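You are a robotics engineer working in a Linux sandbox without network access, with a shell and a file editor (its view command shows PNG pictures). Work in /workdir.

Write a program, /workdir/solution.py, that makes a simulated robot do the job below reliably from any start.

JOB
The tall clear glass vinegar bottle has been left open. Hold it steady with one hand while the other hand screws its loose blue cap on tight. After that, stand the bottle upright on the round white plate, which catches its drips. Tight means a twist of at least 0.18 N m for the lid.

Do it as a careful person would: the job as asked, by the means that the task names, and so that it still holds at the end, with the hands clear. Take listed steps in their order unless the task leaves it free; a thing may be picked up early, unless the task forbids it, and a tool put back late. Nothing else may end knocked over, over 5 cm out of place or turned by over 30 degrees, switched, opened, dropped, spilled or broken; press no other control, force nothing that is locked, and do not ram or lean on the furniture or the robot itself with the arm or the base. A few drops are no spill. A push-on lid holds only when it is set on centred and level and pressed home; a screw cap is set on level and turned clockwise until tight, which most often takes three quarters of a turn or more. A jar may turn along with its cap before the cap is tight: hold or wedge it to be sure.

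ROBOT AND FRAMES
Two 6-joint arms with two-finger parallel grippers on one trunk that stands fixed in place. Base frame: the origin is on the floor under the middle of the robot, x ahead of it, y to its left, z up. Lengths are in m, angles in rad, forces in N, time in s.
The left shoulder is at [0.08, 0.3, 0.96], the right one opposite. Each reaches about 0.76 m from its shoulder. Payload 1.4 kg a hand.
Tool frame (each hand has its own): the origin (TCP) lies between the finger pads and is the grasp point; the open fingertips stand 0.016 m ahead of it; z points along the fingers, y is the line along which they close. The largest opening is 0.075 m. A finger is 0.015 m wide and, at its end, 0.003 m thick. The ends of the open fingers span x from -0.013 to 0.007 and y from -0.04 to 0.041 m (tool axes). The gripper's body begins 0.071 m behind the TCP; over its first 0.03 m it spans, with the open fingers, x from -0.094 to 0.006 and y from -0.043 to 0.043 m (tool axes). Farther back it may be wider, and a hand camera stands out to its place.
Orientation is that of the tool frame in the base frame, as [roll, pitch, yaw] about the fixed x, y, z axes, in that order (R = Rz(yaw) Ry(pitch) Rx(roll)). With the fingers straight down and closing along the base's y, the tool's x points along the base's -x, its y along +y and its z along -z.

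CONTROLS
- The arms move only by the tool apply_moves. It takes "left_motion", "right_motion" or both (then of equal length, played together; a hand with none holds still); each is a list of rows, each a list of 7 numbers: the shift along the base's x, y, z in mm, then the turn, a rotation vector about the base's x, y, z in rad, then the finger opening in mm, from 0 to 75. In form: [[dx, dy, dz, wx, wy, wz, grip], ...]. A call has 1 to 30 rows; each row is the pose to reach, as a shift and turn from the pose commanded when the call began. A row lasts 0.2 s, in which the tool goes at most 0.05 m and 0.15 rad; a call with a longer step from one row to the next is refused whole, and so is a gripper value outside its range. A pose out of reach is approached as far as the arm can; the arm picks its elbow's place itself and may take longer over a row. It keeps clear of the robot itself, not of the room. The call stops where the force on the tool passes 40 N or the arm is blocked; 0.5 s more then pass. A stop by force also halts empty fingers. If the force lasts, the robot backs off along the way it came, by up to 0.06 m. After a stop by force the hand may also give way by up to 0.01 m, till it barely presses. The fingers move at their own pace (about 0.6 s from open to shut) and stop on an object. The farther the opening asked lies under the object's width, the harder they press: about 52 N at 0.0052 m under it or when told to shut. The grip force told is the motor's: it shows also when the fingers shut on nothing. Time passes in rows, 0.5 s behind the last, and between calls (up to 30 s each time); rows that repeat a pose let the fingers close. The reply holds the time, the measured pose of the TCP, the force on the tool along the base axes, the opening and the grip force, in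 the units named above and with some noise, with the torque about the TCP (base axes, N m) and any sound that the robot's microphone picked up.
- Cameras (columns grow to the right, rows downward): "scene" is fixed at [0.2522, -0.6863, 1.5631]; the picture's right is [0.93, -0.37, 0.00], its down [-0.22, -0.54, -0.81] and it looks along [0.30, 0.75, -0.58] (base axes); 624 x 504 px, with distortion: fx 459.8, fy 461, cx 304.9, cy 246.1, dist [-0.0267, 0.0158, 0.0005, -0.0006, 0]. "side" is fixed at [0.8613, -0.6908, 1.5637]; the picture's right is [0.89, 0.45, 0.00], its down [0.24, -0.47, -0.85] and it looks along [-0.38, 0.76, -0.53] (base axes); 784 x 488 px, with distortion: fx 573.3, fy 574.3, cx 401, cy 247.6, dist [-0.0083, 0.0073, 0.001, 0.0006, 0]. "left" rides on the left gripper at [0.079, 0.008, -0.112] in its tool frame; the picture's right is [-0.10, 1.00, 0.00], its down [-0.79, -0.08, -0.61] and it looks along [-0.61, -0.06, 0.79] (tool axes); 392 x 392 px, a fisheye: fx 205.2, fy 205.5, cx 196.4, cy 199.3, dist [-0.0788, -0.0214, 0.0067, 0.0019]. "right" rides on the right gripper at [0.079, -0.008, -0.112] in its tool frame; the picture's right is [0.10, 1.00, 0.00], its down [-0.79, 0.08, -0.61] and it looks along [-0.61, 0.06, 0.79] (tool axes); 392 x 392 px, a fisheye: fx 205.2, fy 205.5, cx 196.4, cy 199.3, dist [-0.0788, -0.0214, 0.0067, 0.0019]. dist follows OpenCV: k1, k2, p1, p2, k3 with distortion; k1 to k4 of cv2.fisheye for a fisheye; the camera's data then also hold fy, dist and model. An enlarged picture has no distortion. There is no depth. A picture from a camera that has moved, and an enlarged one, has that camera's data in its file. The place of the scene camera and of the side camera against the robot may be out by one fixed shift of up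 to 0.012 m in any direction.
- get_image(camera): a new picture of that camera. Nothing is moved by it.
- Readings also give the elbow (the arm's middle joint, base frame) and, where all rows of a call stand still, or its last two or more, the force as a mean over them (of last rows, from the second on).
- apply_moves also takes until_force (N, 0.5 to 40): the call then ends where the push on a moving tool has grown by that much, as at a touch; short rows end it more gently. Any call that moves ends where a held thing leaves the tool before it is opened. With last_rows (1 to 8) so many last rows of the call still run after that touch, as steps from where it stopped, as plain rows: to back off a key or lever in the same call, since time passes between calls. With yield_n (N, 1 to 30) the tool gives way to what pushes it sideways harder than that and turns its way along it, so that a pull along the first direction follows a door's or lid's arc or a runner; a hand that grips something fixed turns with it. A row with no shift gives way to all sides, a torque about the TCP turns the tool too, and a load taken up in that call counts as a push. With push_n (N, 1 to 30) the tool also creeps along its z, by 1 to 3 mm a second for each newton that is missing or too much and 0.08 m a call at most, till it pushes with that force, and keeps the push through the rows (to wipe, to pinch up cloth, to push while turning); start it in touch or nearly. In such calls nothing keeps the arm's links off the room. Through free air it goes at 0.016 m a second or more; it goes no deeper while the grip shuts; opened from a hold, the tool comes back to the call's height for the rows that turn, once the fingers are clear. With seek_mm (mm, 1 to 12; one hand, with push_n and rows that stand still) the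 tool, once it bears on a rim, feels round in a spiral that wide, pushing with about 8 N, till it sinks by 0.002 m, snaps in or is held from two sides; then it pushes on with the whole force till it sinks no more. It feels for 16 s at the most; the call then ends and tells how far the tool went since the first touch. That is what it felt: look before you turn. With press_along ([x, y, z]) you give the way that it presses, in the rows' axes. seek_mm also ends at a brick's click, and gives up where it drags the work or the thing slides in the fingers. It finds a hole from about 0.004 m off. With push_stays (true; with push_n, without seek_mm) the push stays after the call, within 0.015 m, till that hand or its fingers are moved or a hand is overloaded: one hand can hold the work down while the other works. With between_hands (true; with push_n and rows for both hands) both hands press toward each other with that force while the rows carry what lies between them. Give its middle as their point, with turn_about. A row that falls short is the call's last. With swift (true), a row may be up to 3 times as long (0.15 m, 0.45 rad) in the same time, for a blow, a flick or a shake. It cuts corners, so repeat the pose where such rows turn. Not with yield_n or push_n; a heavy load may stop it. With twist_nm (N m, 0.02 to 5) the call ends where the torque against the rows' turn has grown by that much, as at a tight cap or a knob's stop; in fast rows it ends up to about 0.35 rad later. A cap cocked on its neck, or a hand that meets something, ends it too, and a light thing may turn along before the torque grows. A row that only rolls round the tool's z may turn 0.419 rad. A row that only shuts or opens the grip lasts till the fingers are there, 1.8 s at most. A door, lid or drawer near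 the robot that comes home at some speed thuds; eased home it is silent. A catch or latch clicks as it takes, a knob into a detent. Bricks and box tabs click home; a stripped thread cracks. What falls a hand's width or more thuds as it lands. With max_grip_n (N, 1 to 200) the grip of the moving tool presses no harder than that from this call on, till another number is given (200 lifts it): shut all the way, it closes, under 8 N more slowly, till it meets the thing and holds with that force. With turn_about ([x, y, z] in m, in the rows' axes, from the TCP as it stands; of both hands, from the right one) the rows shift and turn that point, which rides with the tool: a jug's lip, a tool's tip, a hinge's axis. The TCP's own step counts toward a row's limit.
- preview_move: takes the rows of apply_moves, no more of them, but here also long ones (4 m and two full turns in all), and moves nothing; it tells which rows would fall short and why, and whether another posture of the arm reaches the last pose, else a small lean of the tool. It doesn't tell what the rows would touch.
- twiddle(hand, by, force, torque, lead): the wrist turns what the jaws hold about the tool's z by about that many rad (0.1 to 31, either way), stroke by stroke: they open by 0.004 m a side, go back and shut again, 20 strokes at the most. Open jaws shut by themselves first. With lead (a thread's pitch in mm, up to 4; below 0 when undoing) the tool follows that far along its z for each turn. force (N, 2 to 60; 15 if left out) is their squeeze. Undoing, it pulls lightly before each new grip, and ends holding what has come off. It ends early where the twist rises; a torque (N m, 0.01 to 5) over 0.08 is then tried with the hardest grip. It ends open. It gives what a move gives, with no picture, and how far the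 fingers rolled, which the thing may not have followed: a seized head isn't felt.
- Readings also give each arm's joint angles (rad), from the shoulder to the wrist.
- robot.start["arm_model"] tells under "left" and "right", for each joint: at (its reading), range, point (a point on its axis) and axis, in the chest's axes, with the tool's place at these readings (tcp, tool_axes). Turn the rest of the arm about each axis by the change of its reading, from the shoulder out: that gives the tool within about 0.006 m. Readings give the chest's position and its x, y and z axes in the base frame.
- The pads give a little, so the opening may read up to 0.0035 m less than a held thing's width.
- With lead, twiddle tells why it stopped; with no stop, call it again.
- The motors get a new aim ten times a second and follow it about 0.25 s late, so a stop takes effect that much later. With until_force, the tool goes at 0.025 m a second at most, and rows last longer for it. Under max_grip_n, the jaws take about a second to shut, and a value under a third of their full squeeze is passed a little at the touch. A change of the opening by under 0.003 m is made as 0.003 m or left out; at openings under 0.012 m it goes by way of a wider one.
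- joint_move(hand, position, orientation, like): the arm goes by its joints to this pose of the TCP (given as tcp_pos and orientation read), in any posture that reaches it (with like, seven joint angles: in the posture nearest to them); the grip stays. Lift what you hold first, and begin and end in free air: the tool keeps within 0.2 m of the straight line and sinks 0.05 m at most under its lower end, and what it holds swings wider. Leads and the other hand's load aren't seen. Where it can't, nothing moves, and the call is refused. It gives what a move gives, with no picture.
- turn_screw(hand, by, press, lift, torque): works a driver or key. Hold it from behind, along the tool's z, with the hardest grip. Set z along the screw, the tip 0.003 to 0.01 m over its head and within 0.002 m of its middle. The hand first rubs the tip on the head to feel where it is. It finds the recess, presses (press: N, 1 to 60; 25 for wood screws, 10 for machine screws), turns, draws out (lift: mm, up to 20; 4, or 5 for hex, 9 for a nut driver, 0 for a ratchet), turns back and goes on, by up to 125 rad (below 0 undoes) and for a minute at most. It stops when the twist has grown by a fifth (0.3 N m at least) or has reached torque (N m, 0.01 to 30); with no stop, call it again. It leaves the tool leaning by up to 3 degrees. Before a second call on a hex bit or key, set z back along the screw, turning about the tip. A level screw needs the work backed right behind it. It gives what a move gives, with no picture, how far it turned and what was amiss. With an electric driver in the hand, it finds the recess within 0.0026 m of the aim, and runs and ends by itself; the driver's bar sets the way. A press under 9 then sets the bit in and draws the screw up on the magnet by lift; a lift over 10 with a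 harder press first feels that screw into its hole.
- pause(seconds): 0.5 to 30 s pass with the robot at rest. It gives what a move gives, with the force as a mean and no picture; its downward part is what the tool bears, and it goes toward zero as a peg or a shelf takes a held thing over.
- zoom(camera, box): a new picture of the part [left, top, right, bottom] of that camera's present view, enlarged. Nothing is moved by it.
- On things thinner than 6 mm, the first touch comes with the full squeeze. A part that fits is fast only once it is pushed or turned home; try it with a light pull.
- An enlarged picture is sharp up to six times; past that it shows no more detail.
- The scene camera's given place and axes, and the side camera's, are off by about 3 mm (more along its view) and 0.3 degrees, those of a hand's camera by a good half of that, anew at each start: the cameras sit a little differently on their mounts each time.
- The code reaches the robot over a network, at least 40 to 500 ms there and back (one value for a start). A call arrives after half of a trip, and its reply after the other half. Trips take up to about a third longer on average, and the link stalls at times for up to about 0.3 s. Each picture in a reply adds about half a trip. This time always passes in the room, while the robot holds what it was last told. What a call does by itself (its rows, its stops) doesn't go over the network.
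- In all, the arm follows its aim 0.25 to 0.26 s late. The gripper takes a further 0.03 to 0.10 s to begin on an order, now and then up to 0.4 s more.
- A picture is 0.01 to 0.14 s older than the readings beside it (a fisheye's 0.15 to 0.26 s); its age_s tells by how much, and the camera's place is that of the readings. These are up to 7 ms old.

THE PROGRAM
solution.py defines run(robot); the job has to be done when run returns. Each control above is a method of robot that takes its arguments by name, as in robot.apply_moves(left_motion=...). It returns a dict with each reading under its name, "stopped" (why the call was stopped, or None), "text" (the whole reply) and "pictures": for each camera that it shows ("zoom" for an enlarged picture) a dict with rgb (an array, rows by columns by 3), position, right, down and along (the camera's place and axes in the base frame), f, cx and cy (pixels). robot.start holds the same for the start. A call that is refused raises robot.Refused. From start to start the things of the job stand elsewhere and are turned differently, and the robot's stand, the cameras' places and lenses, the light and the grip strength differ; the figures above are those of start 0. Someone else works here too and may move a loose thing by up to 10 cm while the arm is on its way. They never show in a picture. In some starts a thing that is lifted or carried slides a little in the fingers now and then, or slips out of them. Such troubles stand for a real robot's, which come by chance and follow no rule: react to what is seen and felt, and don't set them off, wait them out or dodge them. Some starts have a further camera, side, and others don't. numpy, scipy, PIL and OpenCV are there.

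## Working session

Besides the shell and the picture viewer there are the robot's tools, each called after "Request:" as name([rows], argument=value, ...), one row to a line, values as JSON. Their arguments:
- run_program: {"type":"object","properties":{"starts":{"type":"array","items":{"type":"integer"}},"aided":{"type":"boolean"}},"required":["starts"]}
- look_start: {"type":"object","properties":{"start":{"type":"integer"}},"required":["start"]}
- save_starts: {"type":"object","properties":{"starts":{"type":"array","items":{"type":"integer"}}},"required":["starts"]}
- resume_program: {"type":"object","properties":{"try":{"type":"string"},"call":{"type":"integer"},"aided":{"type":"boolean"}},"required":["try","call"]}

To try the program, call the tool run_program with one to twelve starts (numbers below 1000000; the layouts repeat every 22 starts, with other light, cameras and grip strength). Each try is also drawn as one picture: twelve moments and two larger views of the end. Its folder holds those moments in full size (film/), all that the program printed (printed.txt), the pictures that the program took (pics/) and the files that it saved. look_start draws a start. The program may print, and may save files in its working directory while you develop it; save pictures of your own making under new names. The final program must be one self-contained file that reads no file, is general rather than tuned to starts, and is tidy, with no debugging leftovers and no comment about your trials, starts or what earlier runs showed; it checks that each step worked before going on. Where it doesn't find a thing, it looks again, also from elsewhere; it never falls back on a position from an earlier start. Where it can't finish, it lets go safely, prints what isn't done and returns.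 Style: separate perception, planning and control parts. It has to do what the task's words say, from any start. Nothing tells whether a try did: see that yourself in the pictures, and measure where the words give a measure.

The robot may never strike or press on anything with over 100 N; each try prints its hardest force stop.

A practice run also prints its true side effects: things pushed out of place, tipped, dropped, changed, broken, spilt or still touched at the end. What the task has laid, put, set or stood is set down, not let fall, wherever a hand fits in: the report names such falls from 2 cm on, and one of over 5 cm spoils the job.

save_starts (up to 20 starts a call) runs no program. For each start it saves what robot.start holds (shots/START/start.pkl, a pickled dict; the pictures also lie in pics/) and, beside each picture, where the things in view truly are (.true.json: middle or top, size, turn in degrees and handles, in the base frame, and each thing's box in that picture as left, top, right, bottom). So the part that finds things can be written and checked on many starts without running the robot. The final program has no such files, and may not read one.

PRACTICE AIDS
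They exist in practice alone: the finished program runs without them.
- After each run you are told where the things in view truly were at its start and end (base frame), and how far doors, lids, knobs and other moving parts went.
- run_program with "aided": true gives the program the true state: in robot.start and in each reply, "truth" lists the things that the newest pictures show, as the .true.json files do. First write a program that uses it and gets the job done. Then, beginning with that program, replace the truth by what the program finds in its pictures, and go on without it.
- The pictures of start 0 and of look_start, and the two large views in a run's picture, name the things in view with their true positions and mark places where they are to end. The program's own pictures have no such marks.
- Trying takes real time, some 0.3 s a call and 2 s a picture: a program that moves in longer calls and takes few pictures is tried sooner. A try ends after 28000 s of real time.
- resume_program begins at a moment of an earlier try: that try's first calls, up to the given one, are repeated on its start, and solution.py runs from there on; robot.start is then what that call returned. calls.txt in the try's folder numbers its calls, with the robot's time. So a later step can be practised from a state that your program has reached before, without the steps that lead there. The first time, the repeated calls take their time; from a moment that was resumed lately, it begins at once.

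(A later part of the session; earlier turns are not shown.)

```bash
cd /workdir && sed -n 1290,1866p solution.py | cut -c1-125 | head -420
```

```text
        self.heading = HOLDING_HEADING
        self.tilt_error = 0.0           # of the held bottle's lean as the camera sees it
        self.floor = None               # the counter's height by this hand's reckoning
        self.stood_at = None            # where the bottle was last seen or set standing

    @property
    def grips(self):
        return self.held is not None and 0.061 < self.width < 0.07

    def see_bottle(self, expected):
        """The pose of a bottle that is between the fingers or just before them."""
        sighting = fit_label(self.camera.look(), expected)
        if sighting.support < LABEL.least_support:
            raise Setback("the bottle is not between the fingers")
        return sighting.pose

    def check_grip(self):
        """See how the bottle now lies in the fingers, for it may have slid."""
        gripped, last, self.held = self.grips, self.held, None
        if not gripped:
            raise Setback("the bottle has left the hand")
        held = self.pose.relative(self.see_bottle(self.pose.carry(last)))
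        if held.local(ZERO)[2] > SHOULDER_HEIGHT:
            raise Setback("the bottle has slid down in the fingers")
        self.held, self.tilt = held, tilt_of(held) + self.tilt_error

    def take_bottle(self, stays):
        def plan(foot):
            grip = plan_bottle_grip(self, foot, self.obstacles(PLATE, CAP), stays)
            return needed(grip, "no grip on the bottle is free")

        self.watch(BOTTLE, 0.008)
        standoffs = [lambda grip, back=back, up=up: backed_off(grip, back, up)
                     for back, up in ((0.19, 0.07), (0.12, 0.025), (0.065, 0.005))]
        bottle, grip = self.home_in(BOTTLE, plan, standoffs)
        self.heading = heading_of(grip)
        self.clasp(bottle, tilt_of(grip), (0.036, 0.0))
        on_plate = length((self.stood_at - self.place_of(PLATE)) * FLAT) < PLATE_RADIUS
        self.floor = self.stood_at[2] - PLATE_FLOOR * on_plate

    def clasp(self, bottle, tilt, standoffs):
        """Slide the open fingers round the standing bottle, centre them and shut them."""
        for back in standoffs:
            grip = bottle_grip(bottle.foot(self.PIVOT_HEIGHT), self.heading, tilt)
            self.settle(backed_off(grip, back, 0.0), tolerance=0.002, tries=2, speed=0.04, rest=1)
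            bottle = self.see_bottle(bottle)
        aside = self.pose.local(bottle.at(self.PIVOT_HEIGHT))[1]
        if abs(aside) > 0.002:
            self.settle(self.pose.shifted(aside * self.pose.axes[:, 1]), tries=2, speed=0.02)
        self.shut(self.FULL_SQUEEZE)
        self.held = self.pose.relative(bottle)
        self.check_grip()
        self.tilt_error = float(np.clip(tilt_of(self.pose) - tilt_of(self.held), -2.5, 2.5))
        self.tilt = tilt_of(self.held) + self.tilt_error
        self.stood_at = self.held_foot

    def hover(self, foot, heading):
        """Bring the bottle's foot to a point in the air: first to that height, then across.

        An arm that sags too far under the load counts as blocked once it is there.
        It then lets the bottle sink on to what is below, so that has to be flat.
        """
        for _ in range(3):
            risen = self.placing(self.held_foot * FLAT + foot[2] * UP, self.heading)
            self.heading = heading
            try:
                self.move(self.placing(foot, heading), self.pivot, self.weight * UP, [risen],
                          speed=0.07, turning=0.25, ease=True, free=False)
            except Blocked:
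                self.move(rest=3, free=False)
                self.check_grip()
                return
            short = foot[2] - self.held_foot[2]
            self.weight = float(np.clip(self.weight + 0.7 * short / self.softness, 2.0, 8.0))
            self.check_grip()
            if abs(foot[2] - self.held_foot[2]) < 0.005:
                return

    def carry(self, place, heading):
        """Take the bottle to just over a place on the counter or the plate."""
        self.check_grip()
        start, end = (point * FLAT + self.floor * UP for point in (self.held_foot, place))
        height = plan_carry_height(start, end, self.obstacles(PLATE, CAP)) * UP
        if self.held_foot[2] < (start + height)[2] - 0.008:
            self.hover(start + height, self.heading)
        self.hover(end + height, heading)

    def set_down(self, rise):
        """Lower the bottle on to what is `rise` above the counter, and open the hand.  Gives its pose.

        If it lands too high, or tips as the fingers open, it stays in the hand.
        """
        foot = self.held_foot * FLAT + (self.floor + rise) * UP
        self.move(self.placing(foot - 0.004 * UP, self.heading), self.pivot, speed=0.025, free=False)
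        self.move(self.placing(self.held_foot, self.heading), force=ZERO, free=False, rest=1)
        self.check_grip()
        if self.held_foot[2] > foot[2] + 0.004:
            raise Setback("something is in the bottle's way")
        before = self.pose.carry(self.held)
        self.open(WIDE_OPEN)
        sighting = fit_label(self.camera.look(), before)
        if sighting.support < LABEL.least_support or angle_between(sighting.pose.axis, before.axis) > np.radians(4):
            self.shut(self.FULL_SQUEEZE)
            raise Setback("the bottle does not stand level")
        self.held, self.stood_at = None, sighting.pose.foot(self.PIVOT_HEIGHT)
        self.scene.note(BOTTLE, self.stood_at - self.bias)
        return sighting.pose

    def steady(self, other):
        """Hold the bottle standing where the other hand can work on its neck."""
        cap = self.place_of(CAP) if "cap" in self.scene.places else None
        if self.held is None:
            self.take_bottle(can_work_at(self, other, self.place_of(BOTTLE), HOLDING_HEADING, cap))
        bottle = self.held_foot
        if length(bottle - self.stood_at) > 0.005 or not can_work_at(self, other, bottle, self.heading, cap):
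            spot = plan_work_spot(self, other, self.stood_at, cap, self.edge, self.obstacles(PLATE, CAP))
            self.carry(needed(spot, "there is no room to work on the bottle"), HOLDING_HEADING)
            self.clasp(self.set_down(0.0), HOLDING_TILT, (0.0,))
        self.move(force=self.press(1.5), free=False)
        self.scene.note(BOTTLE, self.held_foot - self.bias)

    def align_with_scene(self):
        """Renew the bias by where the fixed cameras see the capped bottle's top."""
        cap = self.held_foot + CAP_SEAT * UP
        seen = self.scene.see(CAP, cap - self.bias + (self.scene.height - self.floor) * UP)
        if seen is not None:
            self.bias = (cap - seen) * FLAT

    def let_go(self):
        """Open the hand on a bottle whose place in it is not known, once that stands on something flat.

        It is first taken off the plate's rim, even if the fingers have only its neck.
        """
        if self.width > 0.02:
            start = self.pose
            shift = plan_way_off_rim(start.place(GRIP_POINT), self.place_of(PLATE))
            if shift is not None:
                self.move(start.shifted(shift + CARRY_HEIGHT * UP), force=self.weight * UP,
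                          via=[start.shifted(CARRY_HEIGHT * UP)], speed=0.05, free=False)
                self.move(start.shifted(shift - PLATE_HEIGHT * UP), force=ZERO, speed=0.025, free=False)
            self.move(force=self.press(1.0), free=False, rest=2)
            self.scene.note(BOTTLE, self.pose.origin - self.bias)
        self.open(WIDE_OPEN)

    def withdraw(self):
        """Free the hand and take it home."""
        self.held = None
        if self.opening != WIDE_OPEN:
            self.let_go()
        if self.pose.origin[0] > 0.42:
            self.move(backed_off(self.pose, 0.08, 0.005), speed=0.04)
        self.go_to_lookout()

    def put_back(self):
        """Stand the bottle where it last stood, and go home."""
        try:
            if self.grips and length(self.held_foot - self.stood_at) > 0.005:
                self.carry(self.stood_at, self.heading)
                self.set_down(self.stood_at[2] - self.floor)
        finally:
            self.withdraw()


class CapState(Enum):
    """How far the cap has come; the values tell what is then still undone."""
    LOOSE = "the cap is not on the bottle"
    IN_HAND = "the cap has not been set on the bottle"
    ON_NECK = "the cap is not tight"
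    TIGHT = ""


class CapHand(Hand):
    """The right hand: fetches the cap and screws it on."""

    PIVOT_HEIGHT = 0.004
    CARRYING_SQUEEZE, SCREWING_SQUEEZE = 20, 35     # N
    FIRM_TWIST = 0.37                   # N m: twice what is asked, as the joints' friction blurs the readings
    DEPTH_ERROR = 0.0006                # by which the camera sees a cap just over the mouth too near
    SEATED_RISE = 0.0015                # the most that a screwed-down cap is seen above its seat

    def __init__(self, link, scene):
        super().__init__(link, "right", scene)
        self.cap = CapState.LOOSE
        self.heading = None             # at which the strokes begin
        self.taken_from = None          # the grip with which the cap was lifted off the counter
        self.tightness = None           # the twist that the tight cap resisted

    @property
    def grips(self):
        return self.opening == 0 and 0.026 < self.width < 0.035

    def pinch(self, squeeze):
        self.shut(squeeze)
        if not self.grips:
            raise Setback("the fingers missed the cap")

    # --- Fetching the cap -------------------------------------------------------------

    def steep_grip(self, cap):
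        return plan_steep_grip(self, cap, self.obstacles(BOTTLE, PLATE))

    def level_grip(self, cap):
        return plan_level_grip(self, cap, self.edge, self.obstacles(BOTTLE, PLATE))

    def can_get_at_cap(self):
        return bool(self.level_grip(self.place_of(CAP)) or self.steep_grip(self.place_of(CAP)))

    def well_above(self, pose):
        """Far enough from a pose near the counter that the doubt about the hand's height does no harm."""
        return backed_off(pose, 0.055, 0.03 + 2 * self.calibration.doubt(self.joints_for(pose))[2])

    def bring_cap_to_edge(self):
        """Fetch the cap with a steep grip, and lay it down where a level hand can take it."""
        self.opening = CAP_OPEN
        self.watch(CAP, 0.008)
        self.sight(CAP)
        if self.level_grip(self.calibration.foot):
            return
        cap, grip = self.home_in(CAP, lambda foot: needed(self.steep_grip(foot), "no grip on the cap is free"),
                                 [lambda grip: self.well_above(backed_off(grip, 0.005, 0.018)),
                                  lambda grip: backed_off(grip, 0.005, 0.018)])
        foot = cap.foot(CAP.middle)
        place = needed(plan_staging(self, grip, foot, self.edge, self.obstacles(BOTTLE, PLATE)),
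                       "there is no room for the cap near the edge")
        self.settle(grip, speed=0.04, rest=1)
        self.pinch(self.CARRYING_SQUEEZE)
        grip = self.pose
        self.move(grip.shifted(CARRY_HEIGHT * UP), speed=0.04)
        self.settle(grip.shifted(place - foot + CARRY_HEIGHT * UP), tolerance=0.004, tries=2, speed=0.08)
        if not self.grips:
            raise Setback("the cap has left the hand")
        self.move(grip.shifted(place - foot - 0.002 * UP), force=self.press(1.5), speed=0.03, free=False, rest=1)
        self.scene.note(CAP, place - self.bias)
        self.open(CAP_OPEN)
        self.move(backed_off(self.pose, 0.015, 0.03), speed=0.05, rest=1)
        self.watch(CAP, 0.004)
        self.scene.note(CAP, needed(self.sight(CAP), "the cap is not where it was laid").origin - self.bias)

    def take_cap(self):
        """Lift the cap from near the edge with a level hand."""
        def looking_down(grip):
            return Pose(backed_off(grip, 0.015, 0.035).origin, grip.axes @ rotation([0, np.radians(20), 0]))

        cap, grip = self.home_in(CAP, lambda foot: needed(self.level_grip(foot), "the cap is too far from the edge"),
                                 [lambda grip: self.well_above(looking_down(grip)), looking_down])
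        self.move(grip.shifted(0.012 * UP), speed=0.05)
        self.settle(grip, speed=0.04, rest=1)
        self.pinch(self.CARRYING_SQUEEZE)
        self.taken_from, self.tilt = self.pose, LEVEL_TILT
        self.held = self.pose.relative(Pose.upright(cap.foot(CAP.middle)))
        self.cap = CapState.IN_HAND
        del self.scene.places["cap"]
        self.move(self.pose.shifted(0.09 * UP), speed=0.08, rest=1)
        self.check_grip(self.camera.look(self.camera.box_on(self.held_foot + CAP.middle * UP, 0.032)))

    def check_grip(self, view):
        """See how the cap now lies in the fingers, for it may have slid or tipped."""
        sighting = fit_around(view, HELD_CAP, self.pose.carry(self.held), 0.006)
        held = self.pose.relative(sighting.pose)
        if not self.grips or sighting.support < HELD_CAP.least_support or abs(tilt_of(held) - LEVEL_TILT) > 12:
            raise Setback("the cap is not seen lying level in the fingers")
        self.held = held
        if abs(tilt_of(held) - self.tilt) > 1.5:
            self.tilt += 0.7 * (tilt_of(held) - self.tilt)

    # --- Setting it on ----------------------------------------------------------------

    def see_neck(self, span, headroom=0.0):
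        """The bottle's pose, by the cap on its neck or else by the ring there, and the picture that shows it."""
        shape = CAPPED_NECK if self.cap is CapState.ON_NECK else RING
        foot = self.calibration.foot
        for span in (span, span + 0.02):
            box = self.camera.box_on(foot + (BOTTLE_HEIGHT + headroom / 2) * UP, 0.03 + span + headroom / 2)
            view = self.camera.look(box)
            sighting = fit_around(view, shape, Pose.upright(foot), span)
            if sighting.support > shape.least_support:
                eye = self.pose.relative(view.pose)
                bottle = self.learn_from(shape, sighting)
                view.pose = self.pose.carry(eye)
                return bottle, view
        if shape is CAPPED_NECK and fit_around(view, RING, Pose.upright(foot), span).support > RING.least_support:
            self.cap = CapState.LOOSE
        raise Setback(f"the bottle's {shape.name} is not seen")

    def come_to_neck(self):
        """Go to before and above the bottle's mouth.  Gives the bottle's foot."""
        self.watch(BOTTLE, 0.012)
        self.heading = plan_strokes(self, self.calibration.foot) or 56
        grip = grip_on(self.calibration.foot, BOTTLE_HEIGHT + 0.036, self.heading, LEVEL_TILT)
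        self.move(backed_off(grip, 0.055, 0.0), rest=1)
        return self.see_neck(0.03)[0].foot(CAP_SEAT)

    def aim_cap(self, span):
        """The middle of the bottle's mouth, with the held cap seen anew in the same picture."""
        bottle, view = self.see_neck(span, max(self.held_foot[2] - self.calibration.foot[2] - BOTTLE_HEIGHT, 0.0))
        self.check_grip(view)
        mouth = bottle.foot(RING_HEIGHT) + BOTTLE_HEIGHT * UP
        return mouth

    def centre_cap(self, mouth, allowance, heading):
        """Bring the cap to just over the mouth, staying the higher the farther aside it is.  Gives the mouth."""
        for step in range(12):
            aside = length((self.held_foot - mouth - allowance) * FLAT)
            above = self.held_foot[2] - mouth[2]
            if step and above < 0.007 and aside < 0.0008 + 0.0002 * max(step - 2, 0):
                return mouth
            height = np.clip(0.8 * aside, 0.004, 0.025)
            risen = [self.pose.shifted((height - above) * UP)] if aside > 0.004 and above < 0.004 else []
            goal = self.placing(mouth + allowance + height * UP, heading)
            self.move(goal, self.pivot, via=risen, speed=0.03, rest=1)
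            if length(self.pose.place(self.pivot) - goal.place(self.pivot)) > 0.0008:
                self.move(goal, self.pivot, speed=0.03, rest=1)
            mouth = self.aim_cap(0.006)
        raise Setback("the cap does not come over the bottle's mouth")

    def set_cap_on(self):
        """Centre the cap over the mouth and lower it; where it lands on the rim, lift it and aim anew."""
        foot = self.come_to_neck()
        heading = plan_setting_on(self, foot, self.heading)
        self.move(self.placing(foot + (BOTTLE_HEIGHT + 0.024) * UP, heading), self.pivot, speed=0.06, rest=1)
        mouth, allowance = self.aim_cap(0.014), -self.DEPTH_ERROR * ahead(self.pose)
        for _ in range(8):
            mouth = self.centre_cap(mouth, allowance, heading)
            self.move(self.placing(mouth + allowance - 0.01 * UP, heading), self.pivot, speed=0.015, free=False)
            self.move(force=self.press(2.0), free=False, rest=1)
            mouth = self.aim_cap(0.006)
            miss = self.held_foot - mouth
            if miss[2] < -0.006 and length(miss * FLAT) < 0.003:
                self.cap = CapState.ON_NECK
                return
            allowance = np.clip(allowance - 0.5 * miss * FLAT, -0.0015, 0.0015)
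            self.move(self.pose.shifted((0.007 - miss[2]) * UP), force=ZERO, speed=0.03, free=False)
        raise Setback("the cap does not go over the neck")

    # --- Screwing ---------------------------------------------------------------------

    def reach_round_cap(self, heading):
        """Swing the open fingers round the cap on the neck.  Gives how far the cap stands above its seat."""
        self.held = None
        self.open(STROKE_OPEN)
        grip = screwing_grip(self.calibration.foot, heading)
        for _ in range(3):
            self.move(grip, GRIP_POINT, turning=0.4, speed=0.03, rest=1)
            bottle, view = self.see_neck(0.008)
            grip = screwing_grip(bottle.foot(CAPPED_NECK.middle), heading)
            if length(self.pose.origin - grip.origin) < 0.003:
                break
        cap = Pose.upright(bottle.foot(CAPPED_NECK.middle) + CAP_SEAT * UP)
        self.held, self.tilt = self.pose.relative(cap), LEVEL_TILT
        return cap_rise(view, bottle)

    def grip_cap_on_neck(self):
        self.pinch(self.SCREWING_SQUEEZE)
        self.held = self.held.shifted(-self.pivot * [0, 1, 0])

    def stroke(self, holder, push, twist):
        """Turn the cap clockwise, in small steps once it resists.  Gives the twist that both wrists then feel."""
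        foot, turned, twists = self.held_foot, max(round(self.heading - heading_of(self.pose)), 0), [0.0]
        while turned < STROKE and twists[-1] < 1.35 * self.FIRM_TWIST and np.mean(twists[-2:]) < self.FIRM_TWIST:
            turned = min(turned + (3 if max(twist, twists[-1]) > 0.16 else 8), STROKE)
            self.move(self.placing(foot, self.heading - turned), self.pivot, self.press(push), turning=0.3, free=False)
            twists.append((self.reading("moment")[2] - holder.reading("moment")[2]) / 2)
        if not holder.grips:
            raise Setback("the bottle has left the hand")
        return max(twists[-1], np.mean(twists[-2:]))

    def screw_cap_tight(self, holder):
        """Turn the cap till it resists firmly.  One that does so before it is down is askew, and comes off again."""
        if not self.grips:
            foot = self.come_to_neck()
            self.move(backed_off(screwing_grip(foot, self.heading), 0.05, 0.0))
            self.reach_round_cap(self.heading)
            self.grip_cap_on_neck()
        twist = 0.0
        for strokes in range(1, 11):
            twist = self.stroke(holder, 2.0 if strokes < 3 else 0.8, twist)
            rise = self.reach_round_cap(self.heading)
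            if twist >= self.FIRM_TWIST:
                if needed(rise, "the ring under the cap is not seen") < self.SEATED_RISE:
                    self.cap, self.tightness = CapState.TIGHT, twist
                    return
                break
            self.grip_cap_on_neck()
        self.take_cap_off(strokes + 1)
        raise Setback("the cap did not run down its thread")

    def take_cap_off(self, strokes):
        last = self.heading - STROKE + 10
        for _ in range(strokes + 1):
            self.reach_round_cap(last)
            self.grip_cap_on_neck()
            self.move(self.placing(self.held_foot, self.heading), self.pivot, turning=0.3, free=False)
        foot = self.held_foot
        self.move(self.placing(foot + 0.025 * UP, self.heading), self.pivot, speed=0.02, free=False, rest=1)
        if self.held_foot[2] > foot[2] + 0.012 and self.grips:
            self.cap = CapState.IN_HAND

    # --- Leaving ----------------------------------------------------------------------

    def back_away(self):
        """Get clear of the things, with the cap if the hand is carrying that."""
        if self.cap is CapState.IN_HAND and not self.grips:
            self.cap = CapState.LOOSE
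        if self.cap is not CapState.IN_HAND:
            self.held = None
            self.open(CAP_OPEN)
        if self.pose.origin[0] > 0.42:
            beside_cap = self.cap in (CapState.ON_NECK, CapState.TIGHT)
            self.move(backed_off(self.pose, 0.07, 0.03), via=[] if beside_cap else [self.pose.shifted(0.025 * UP)],
                      force=ZERO, speed=0.06)

    def withdraw(self):
        self.back_away()
        self.go_to_lookout()

    def put_back(self):
        """Lay a carried cap where it was taken from, and go home."""
        if self.cap is CapState.IN_HAND and self.grips:
            above = self.taken_from.shifted(0.09 * UP)
            if length(self.pose.origin - above.origin) > 0.05:
```

View /workdir/runs/047_start262/film.png

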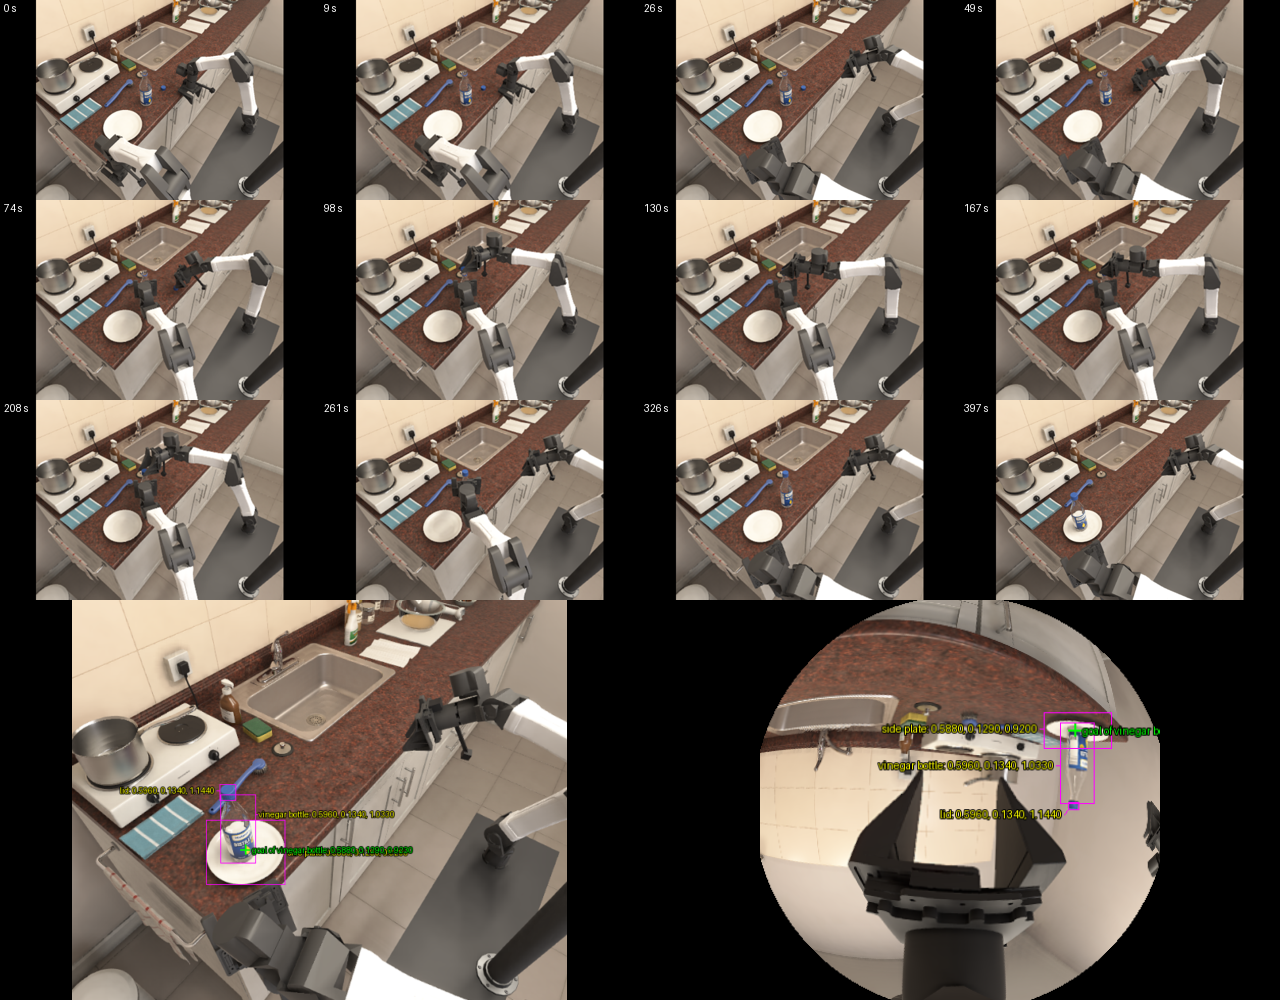

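View /workdir/runs/047_start269/film.png

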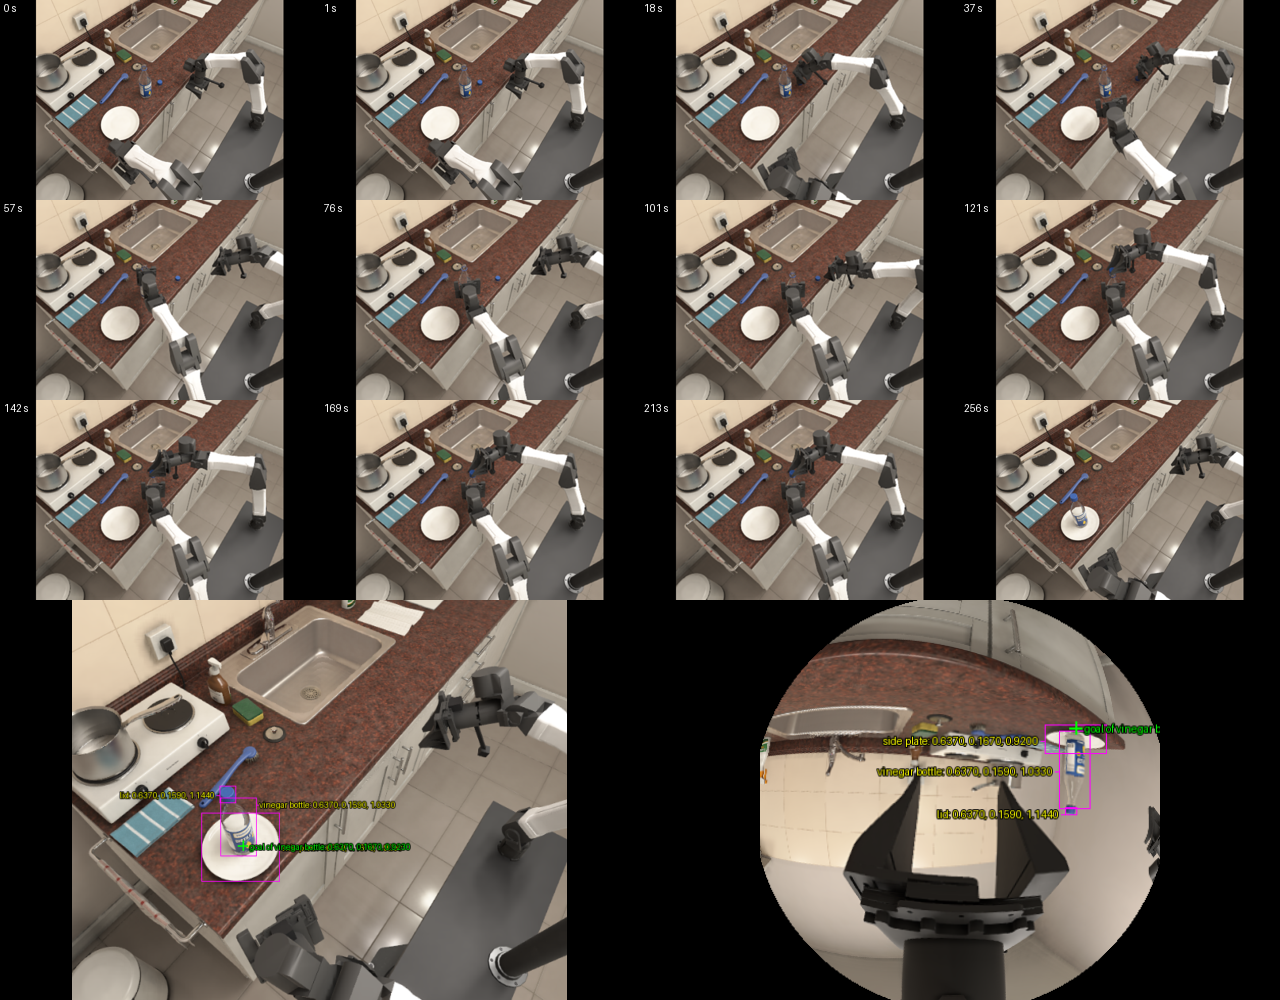

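```bash
cd /workdir && cmp solution.py runs/047_start269/solution.py && cmp solution.py runs/046_start248/solution.py && echo same; grep -c Setback runs/04[67]_*/printed.txt | grep -v ':0'; grep -ho "twist of [0-9.]*" runs/04[67]_*/printed.txt | sort | sed -n '1p;$p'; sed -n 1712,1866p solution.py
```

```text
same
runs/046_start250/printed.txt:1
runs/046_start257/printed.txt:2
runs/046_start259/printed.txt:2
runs/047_start262/printed.txt:2
runs/047_start269/printed.txt:1
twist of 0.38
twist of 0.77
            foot = self.taken_from.origin * FLAT + self.calibration.foot[2] * UP
            self.move(self.placing(foot, heading_of(self.taken_from)), force=self.press(1.0), speed=0.04, free=False)
            self.scene.note(CAP, foot - self.bias)
            self.cap = CapState.LOOSE
        self.withdraw()


# ======================================================================================
# The job
# ======================================================================================


class Job:
    """The steps in their order.  After a setback, `carry_on` takes up what is still undone."""

    def __init__(self, robot):
        link = Link(robot)
        self.scene = Scene([Camera(robot, name) for name in ("scene", "side") if name in robot.start["pictures"]])
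        self.left, self.right = BottleHand(link, self.scene), CapHand(link, self.scene)
        self.steadied = self.looked_past_arm = False

    @property
    def undone(self):
        return " and ".join(filter(None, [self.right.cap.value, "the bottle is not known to stand on the plate"]))

    def get_ready(self):
        scene, hands = self.scene, (self.left, self.right)
        scene.survey()
        views = [camera.look() for camera in scene.cameras]
        for hand in hands:
            hand.unfold()
        if len(scene.places) < 2:
            scene.survey()
        height = needed(scene.height, "no camera shows the things")
        edge = counter_edge(views + [camera.look() for camera in scene.cameras], height)
        scene.edge = needed(edge or counter_edge([hand.camera.look() for hand in hands], height),
                            "the counter's edge is not seen")
        for hand in hands:
            hand.calibration.watch([0.0, 0.0, height], 0.006)

    def search(self, shape):
        """Find a thing.  If need be the free hands move out of the view, and at last look for it themselves."""
        hands = [hand for hand in (self.right, self.left) if hand.held is None]
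        if self.scene.locate(shape):
            return
        for hand in hands:
            hand.withdraw()
        for hand_cameras in ([], [hand.camera for hand in hands]):
            for lookout in Hand.LOOKOUTS:
                for hand in hands:
                    hand.go_to_lookout(lookout)
                if self.scene.locate(shape, hand_cameras):
                    return
        raise NotFound(f"the {shape.name} is not found")

    def steady_bottle(self):
        if self.left.held is None:
            self.search(BOTTLE)
        self.scene.see_plate()
        self.left.steady(self.right)
        self.steadied = True

    def close_bottle(self):
        right = self.right
        if right.cap is CapState.LOOSE:
            self.search(CAP)
            if not right.can_get_at_cap():
                self.steady_bottle()
            right.bring_cap_to_edge()
        if not self.steadied:
            self.steady_bottle()
        if right.cap is CapState.LOOSE:
            right.take_cap()
        if right.cap is CapState.IN_HAND:
            right.set_cap_on()
        right.screw_cap_tight(self.left)
        right.withdraw()

    def stand_bottle_on_plate(self):
        left, scene = self.left, self.scene
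        if left.held is None:
            if self.bottle_is_on_plate():
                return
            self.search(BOTTLE)
            left.take_bottle(stays=False)
        for _ in range(5):
            left.align_with_scene()
            plate_is_seen = scene.see_plate()
            plate = left.place_of(PLATE) * FLAT + left.floor * UP
            if length((left.held_foot - plate) * FLAT) < 0.011:
                break
            heading = plan_heading_at(left, plate, left.heading, left.tilt)
            left.carry(plate, needed(heading, "the plate is out of reach"))
        else:
            raise Setback("the bottle does not come over the plate")
        if not plate_is_seen and not self.looked_past_arm:
            # Either the plate has been moved or the arm hides it; a look with the arm away tells which.
            self.looked_past_arm = True
            left.put_back()
            raise Setback("the plate is not seen under the bottle")
        left.set_down(PLATE_FLOOR)
        left.withdraw()
        if not self.bottle_is_on_plate():
            raise Setback("the bottle is not seen standing in the plate's middle")

    def bottle_is_on_plate(self):
        """Whether the bottle, or else the cap on top of it, is seen upright over the plate's middle."""
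        self.search(PLATE)
        floor = self.scene.places["plate"] + PLATE_FLOOR * UP
        for shape, height in ((BOTTLE, 0.0), (CAP, CAP_SEAT)):
            seen = self.scene.see(shape, floor + height * UP)
            if seen is not None:
                return length((seen - floor) * FLAT) < PLATE_PLAY
        return False

    def carry_on(self):
        if self.scene.edge is None:
            self.get_ready()
        for shape in (BOTTLE, PLATE):
            if shape.name not in self.scene.places:
                self.search(shape)
        if self.right.cap is not CapState.TIGHT:
            self.close_bottle()
        self.stand_bottle_on_plate()

    def recover(self, afresh):
        """Put things down and take the hands home.  The bottle stays in a sound grip, unless all begins `afresh`."""
        if self.scene.edge is not None:
            self.steadied = False
            self.right.put_back()
            if afresh or not self.left.grips:
                self.left.put_back()


ATTEMPTS, SEARCHES = 20, 3


def run(robot):
    job, setbacks = Job(robot), []
    while len(setbacks) < ATTEMPTS and sum(isinstance(setback, NotFound) for setback in setbacks) < SEARCHES:
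        try:
            if setbacks:
                job.recover(afresh=len(setbacks) > 1 and setbacks[-1].args == setbacks[-2].args)
            job.carry_on()
            print(f"Done: the cap resisted a twist of {job.right.tightness:.2f} N m; the bottle stands on the plate.")
            return
        except (Setback, robot.Refused) as setback:
            setbacks.append(setback)
            print(f"Setback: {setback}.")
    for hand in (job.right, job.left):
        try:
            hand.put_back()
        except (Setback, robot.Refused) as trouble:
            print(f"The {hand.side} hand could not be freed: {trouble}.")
    print(f"Not done: {job.undone}.")
```

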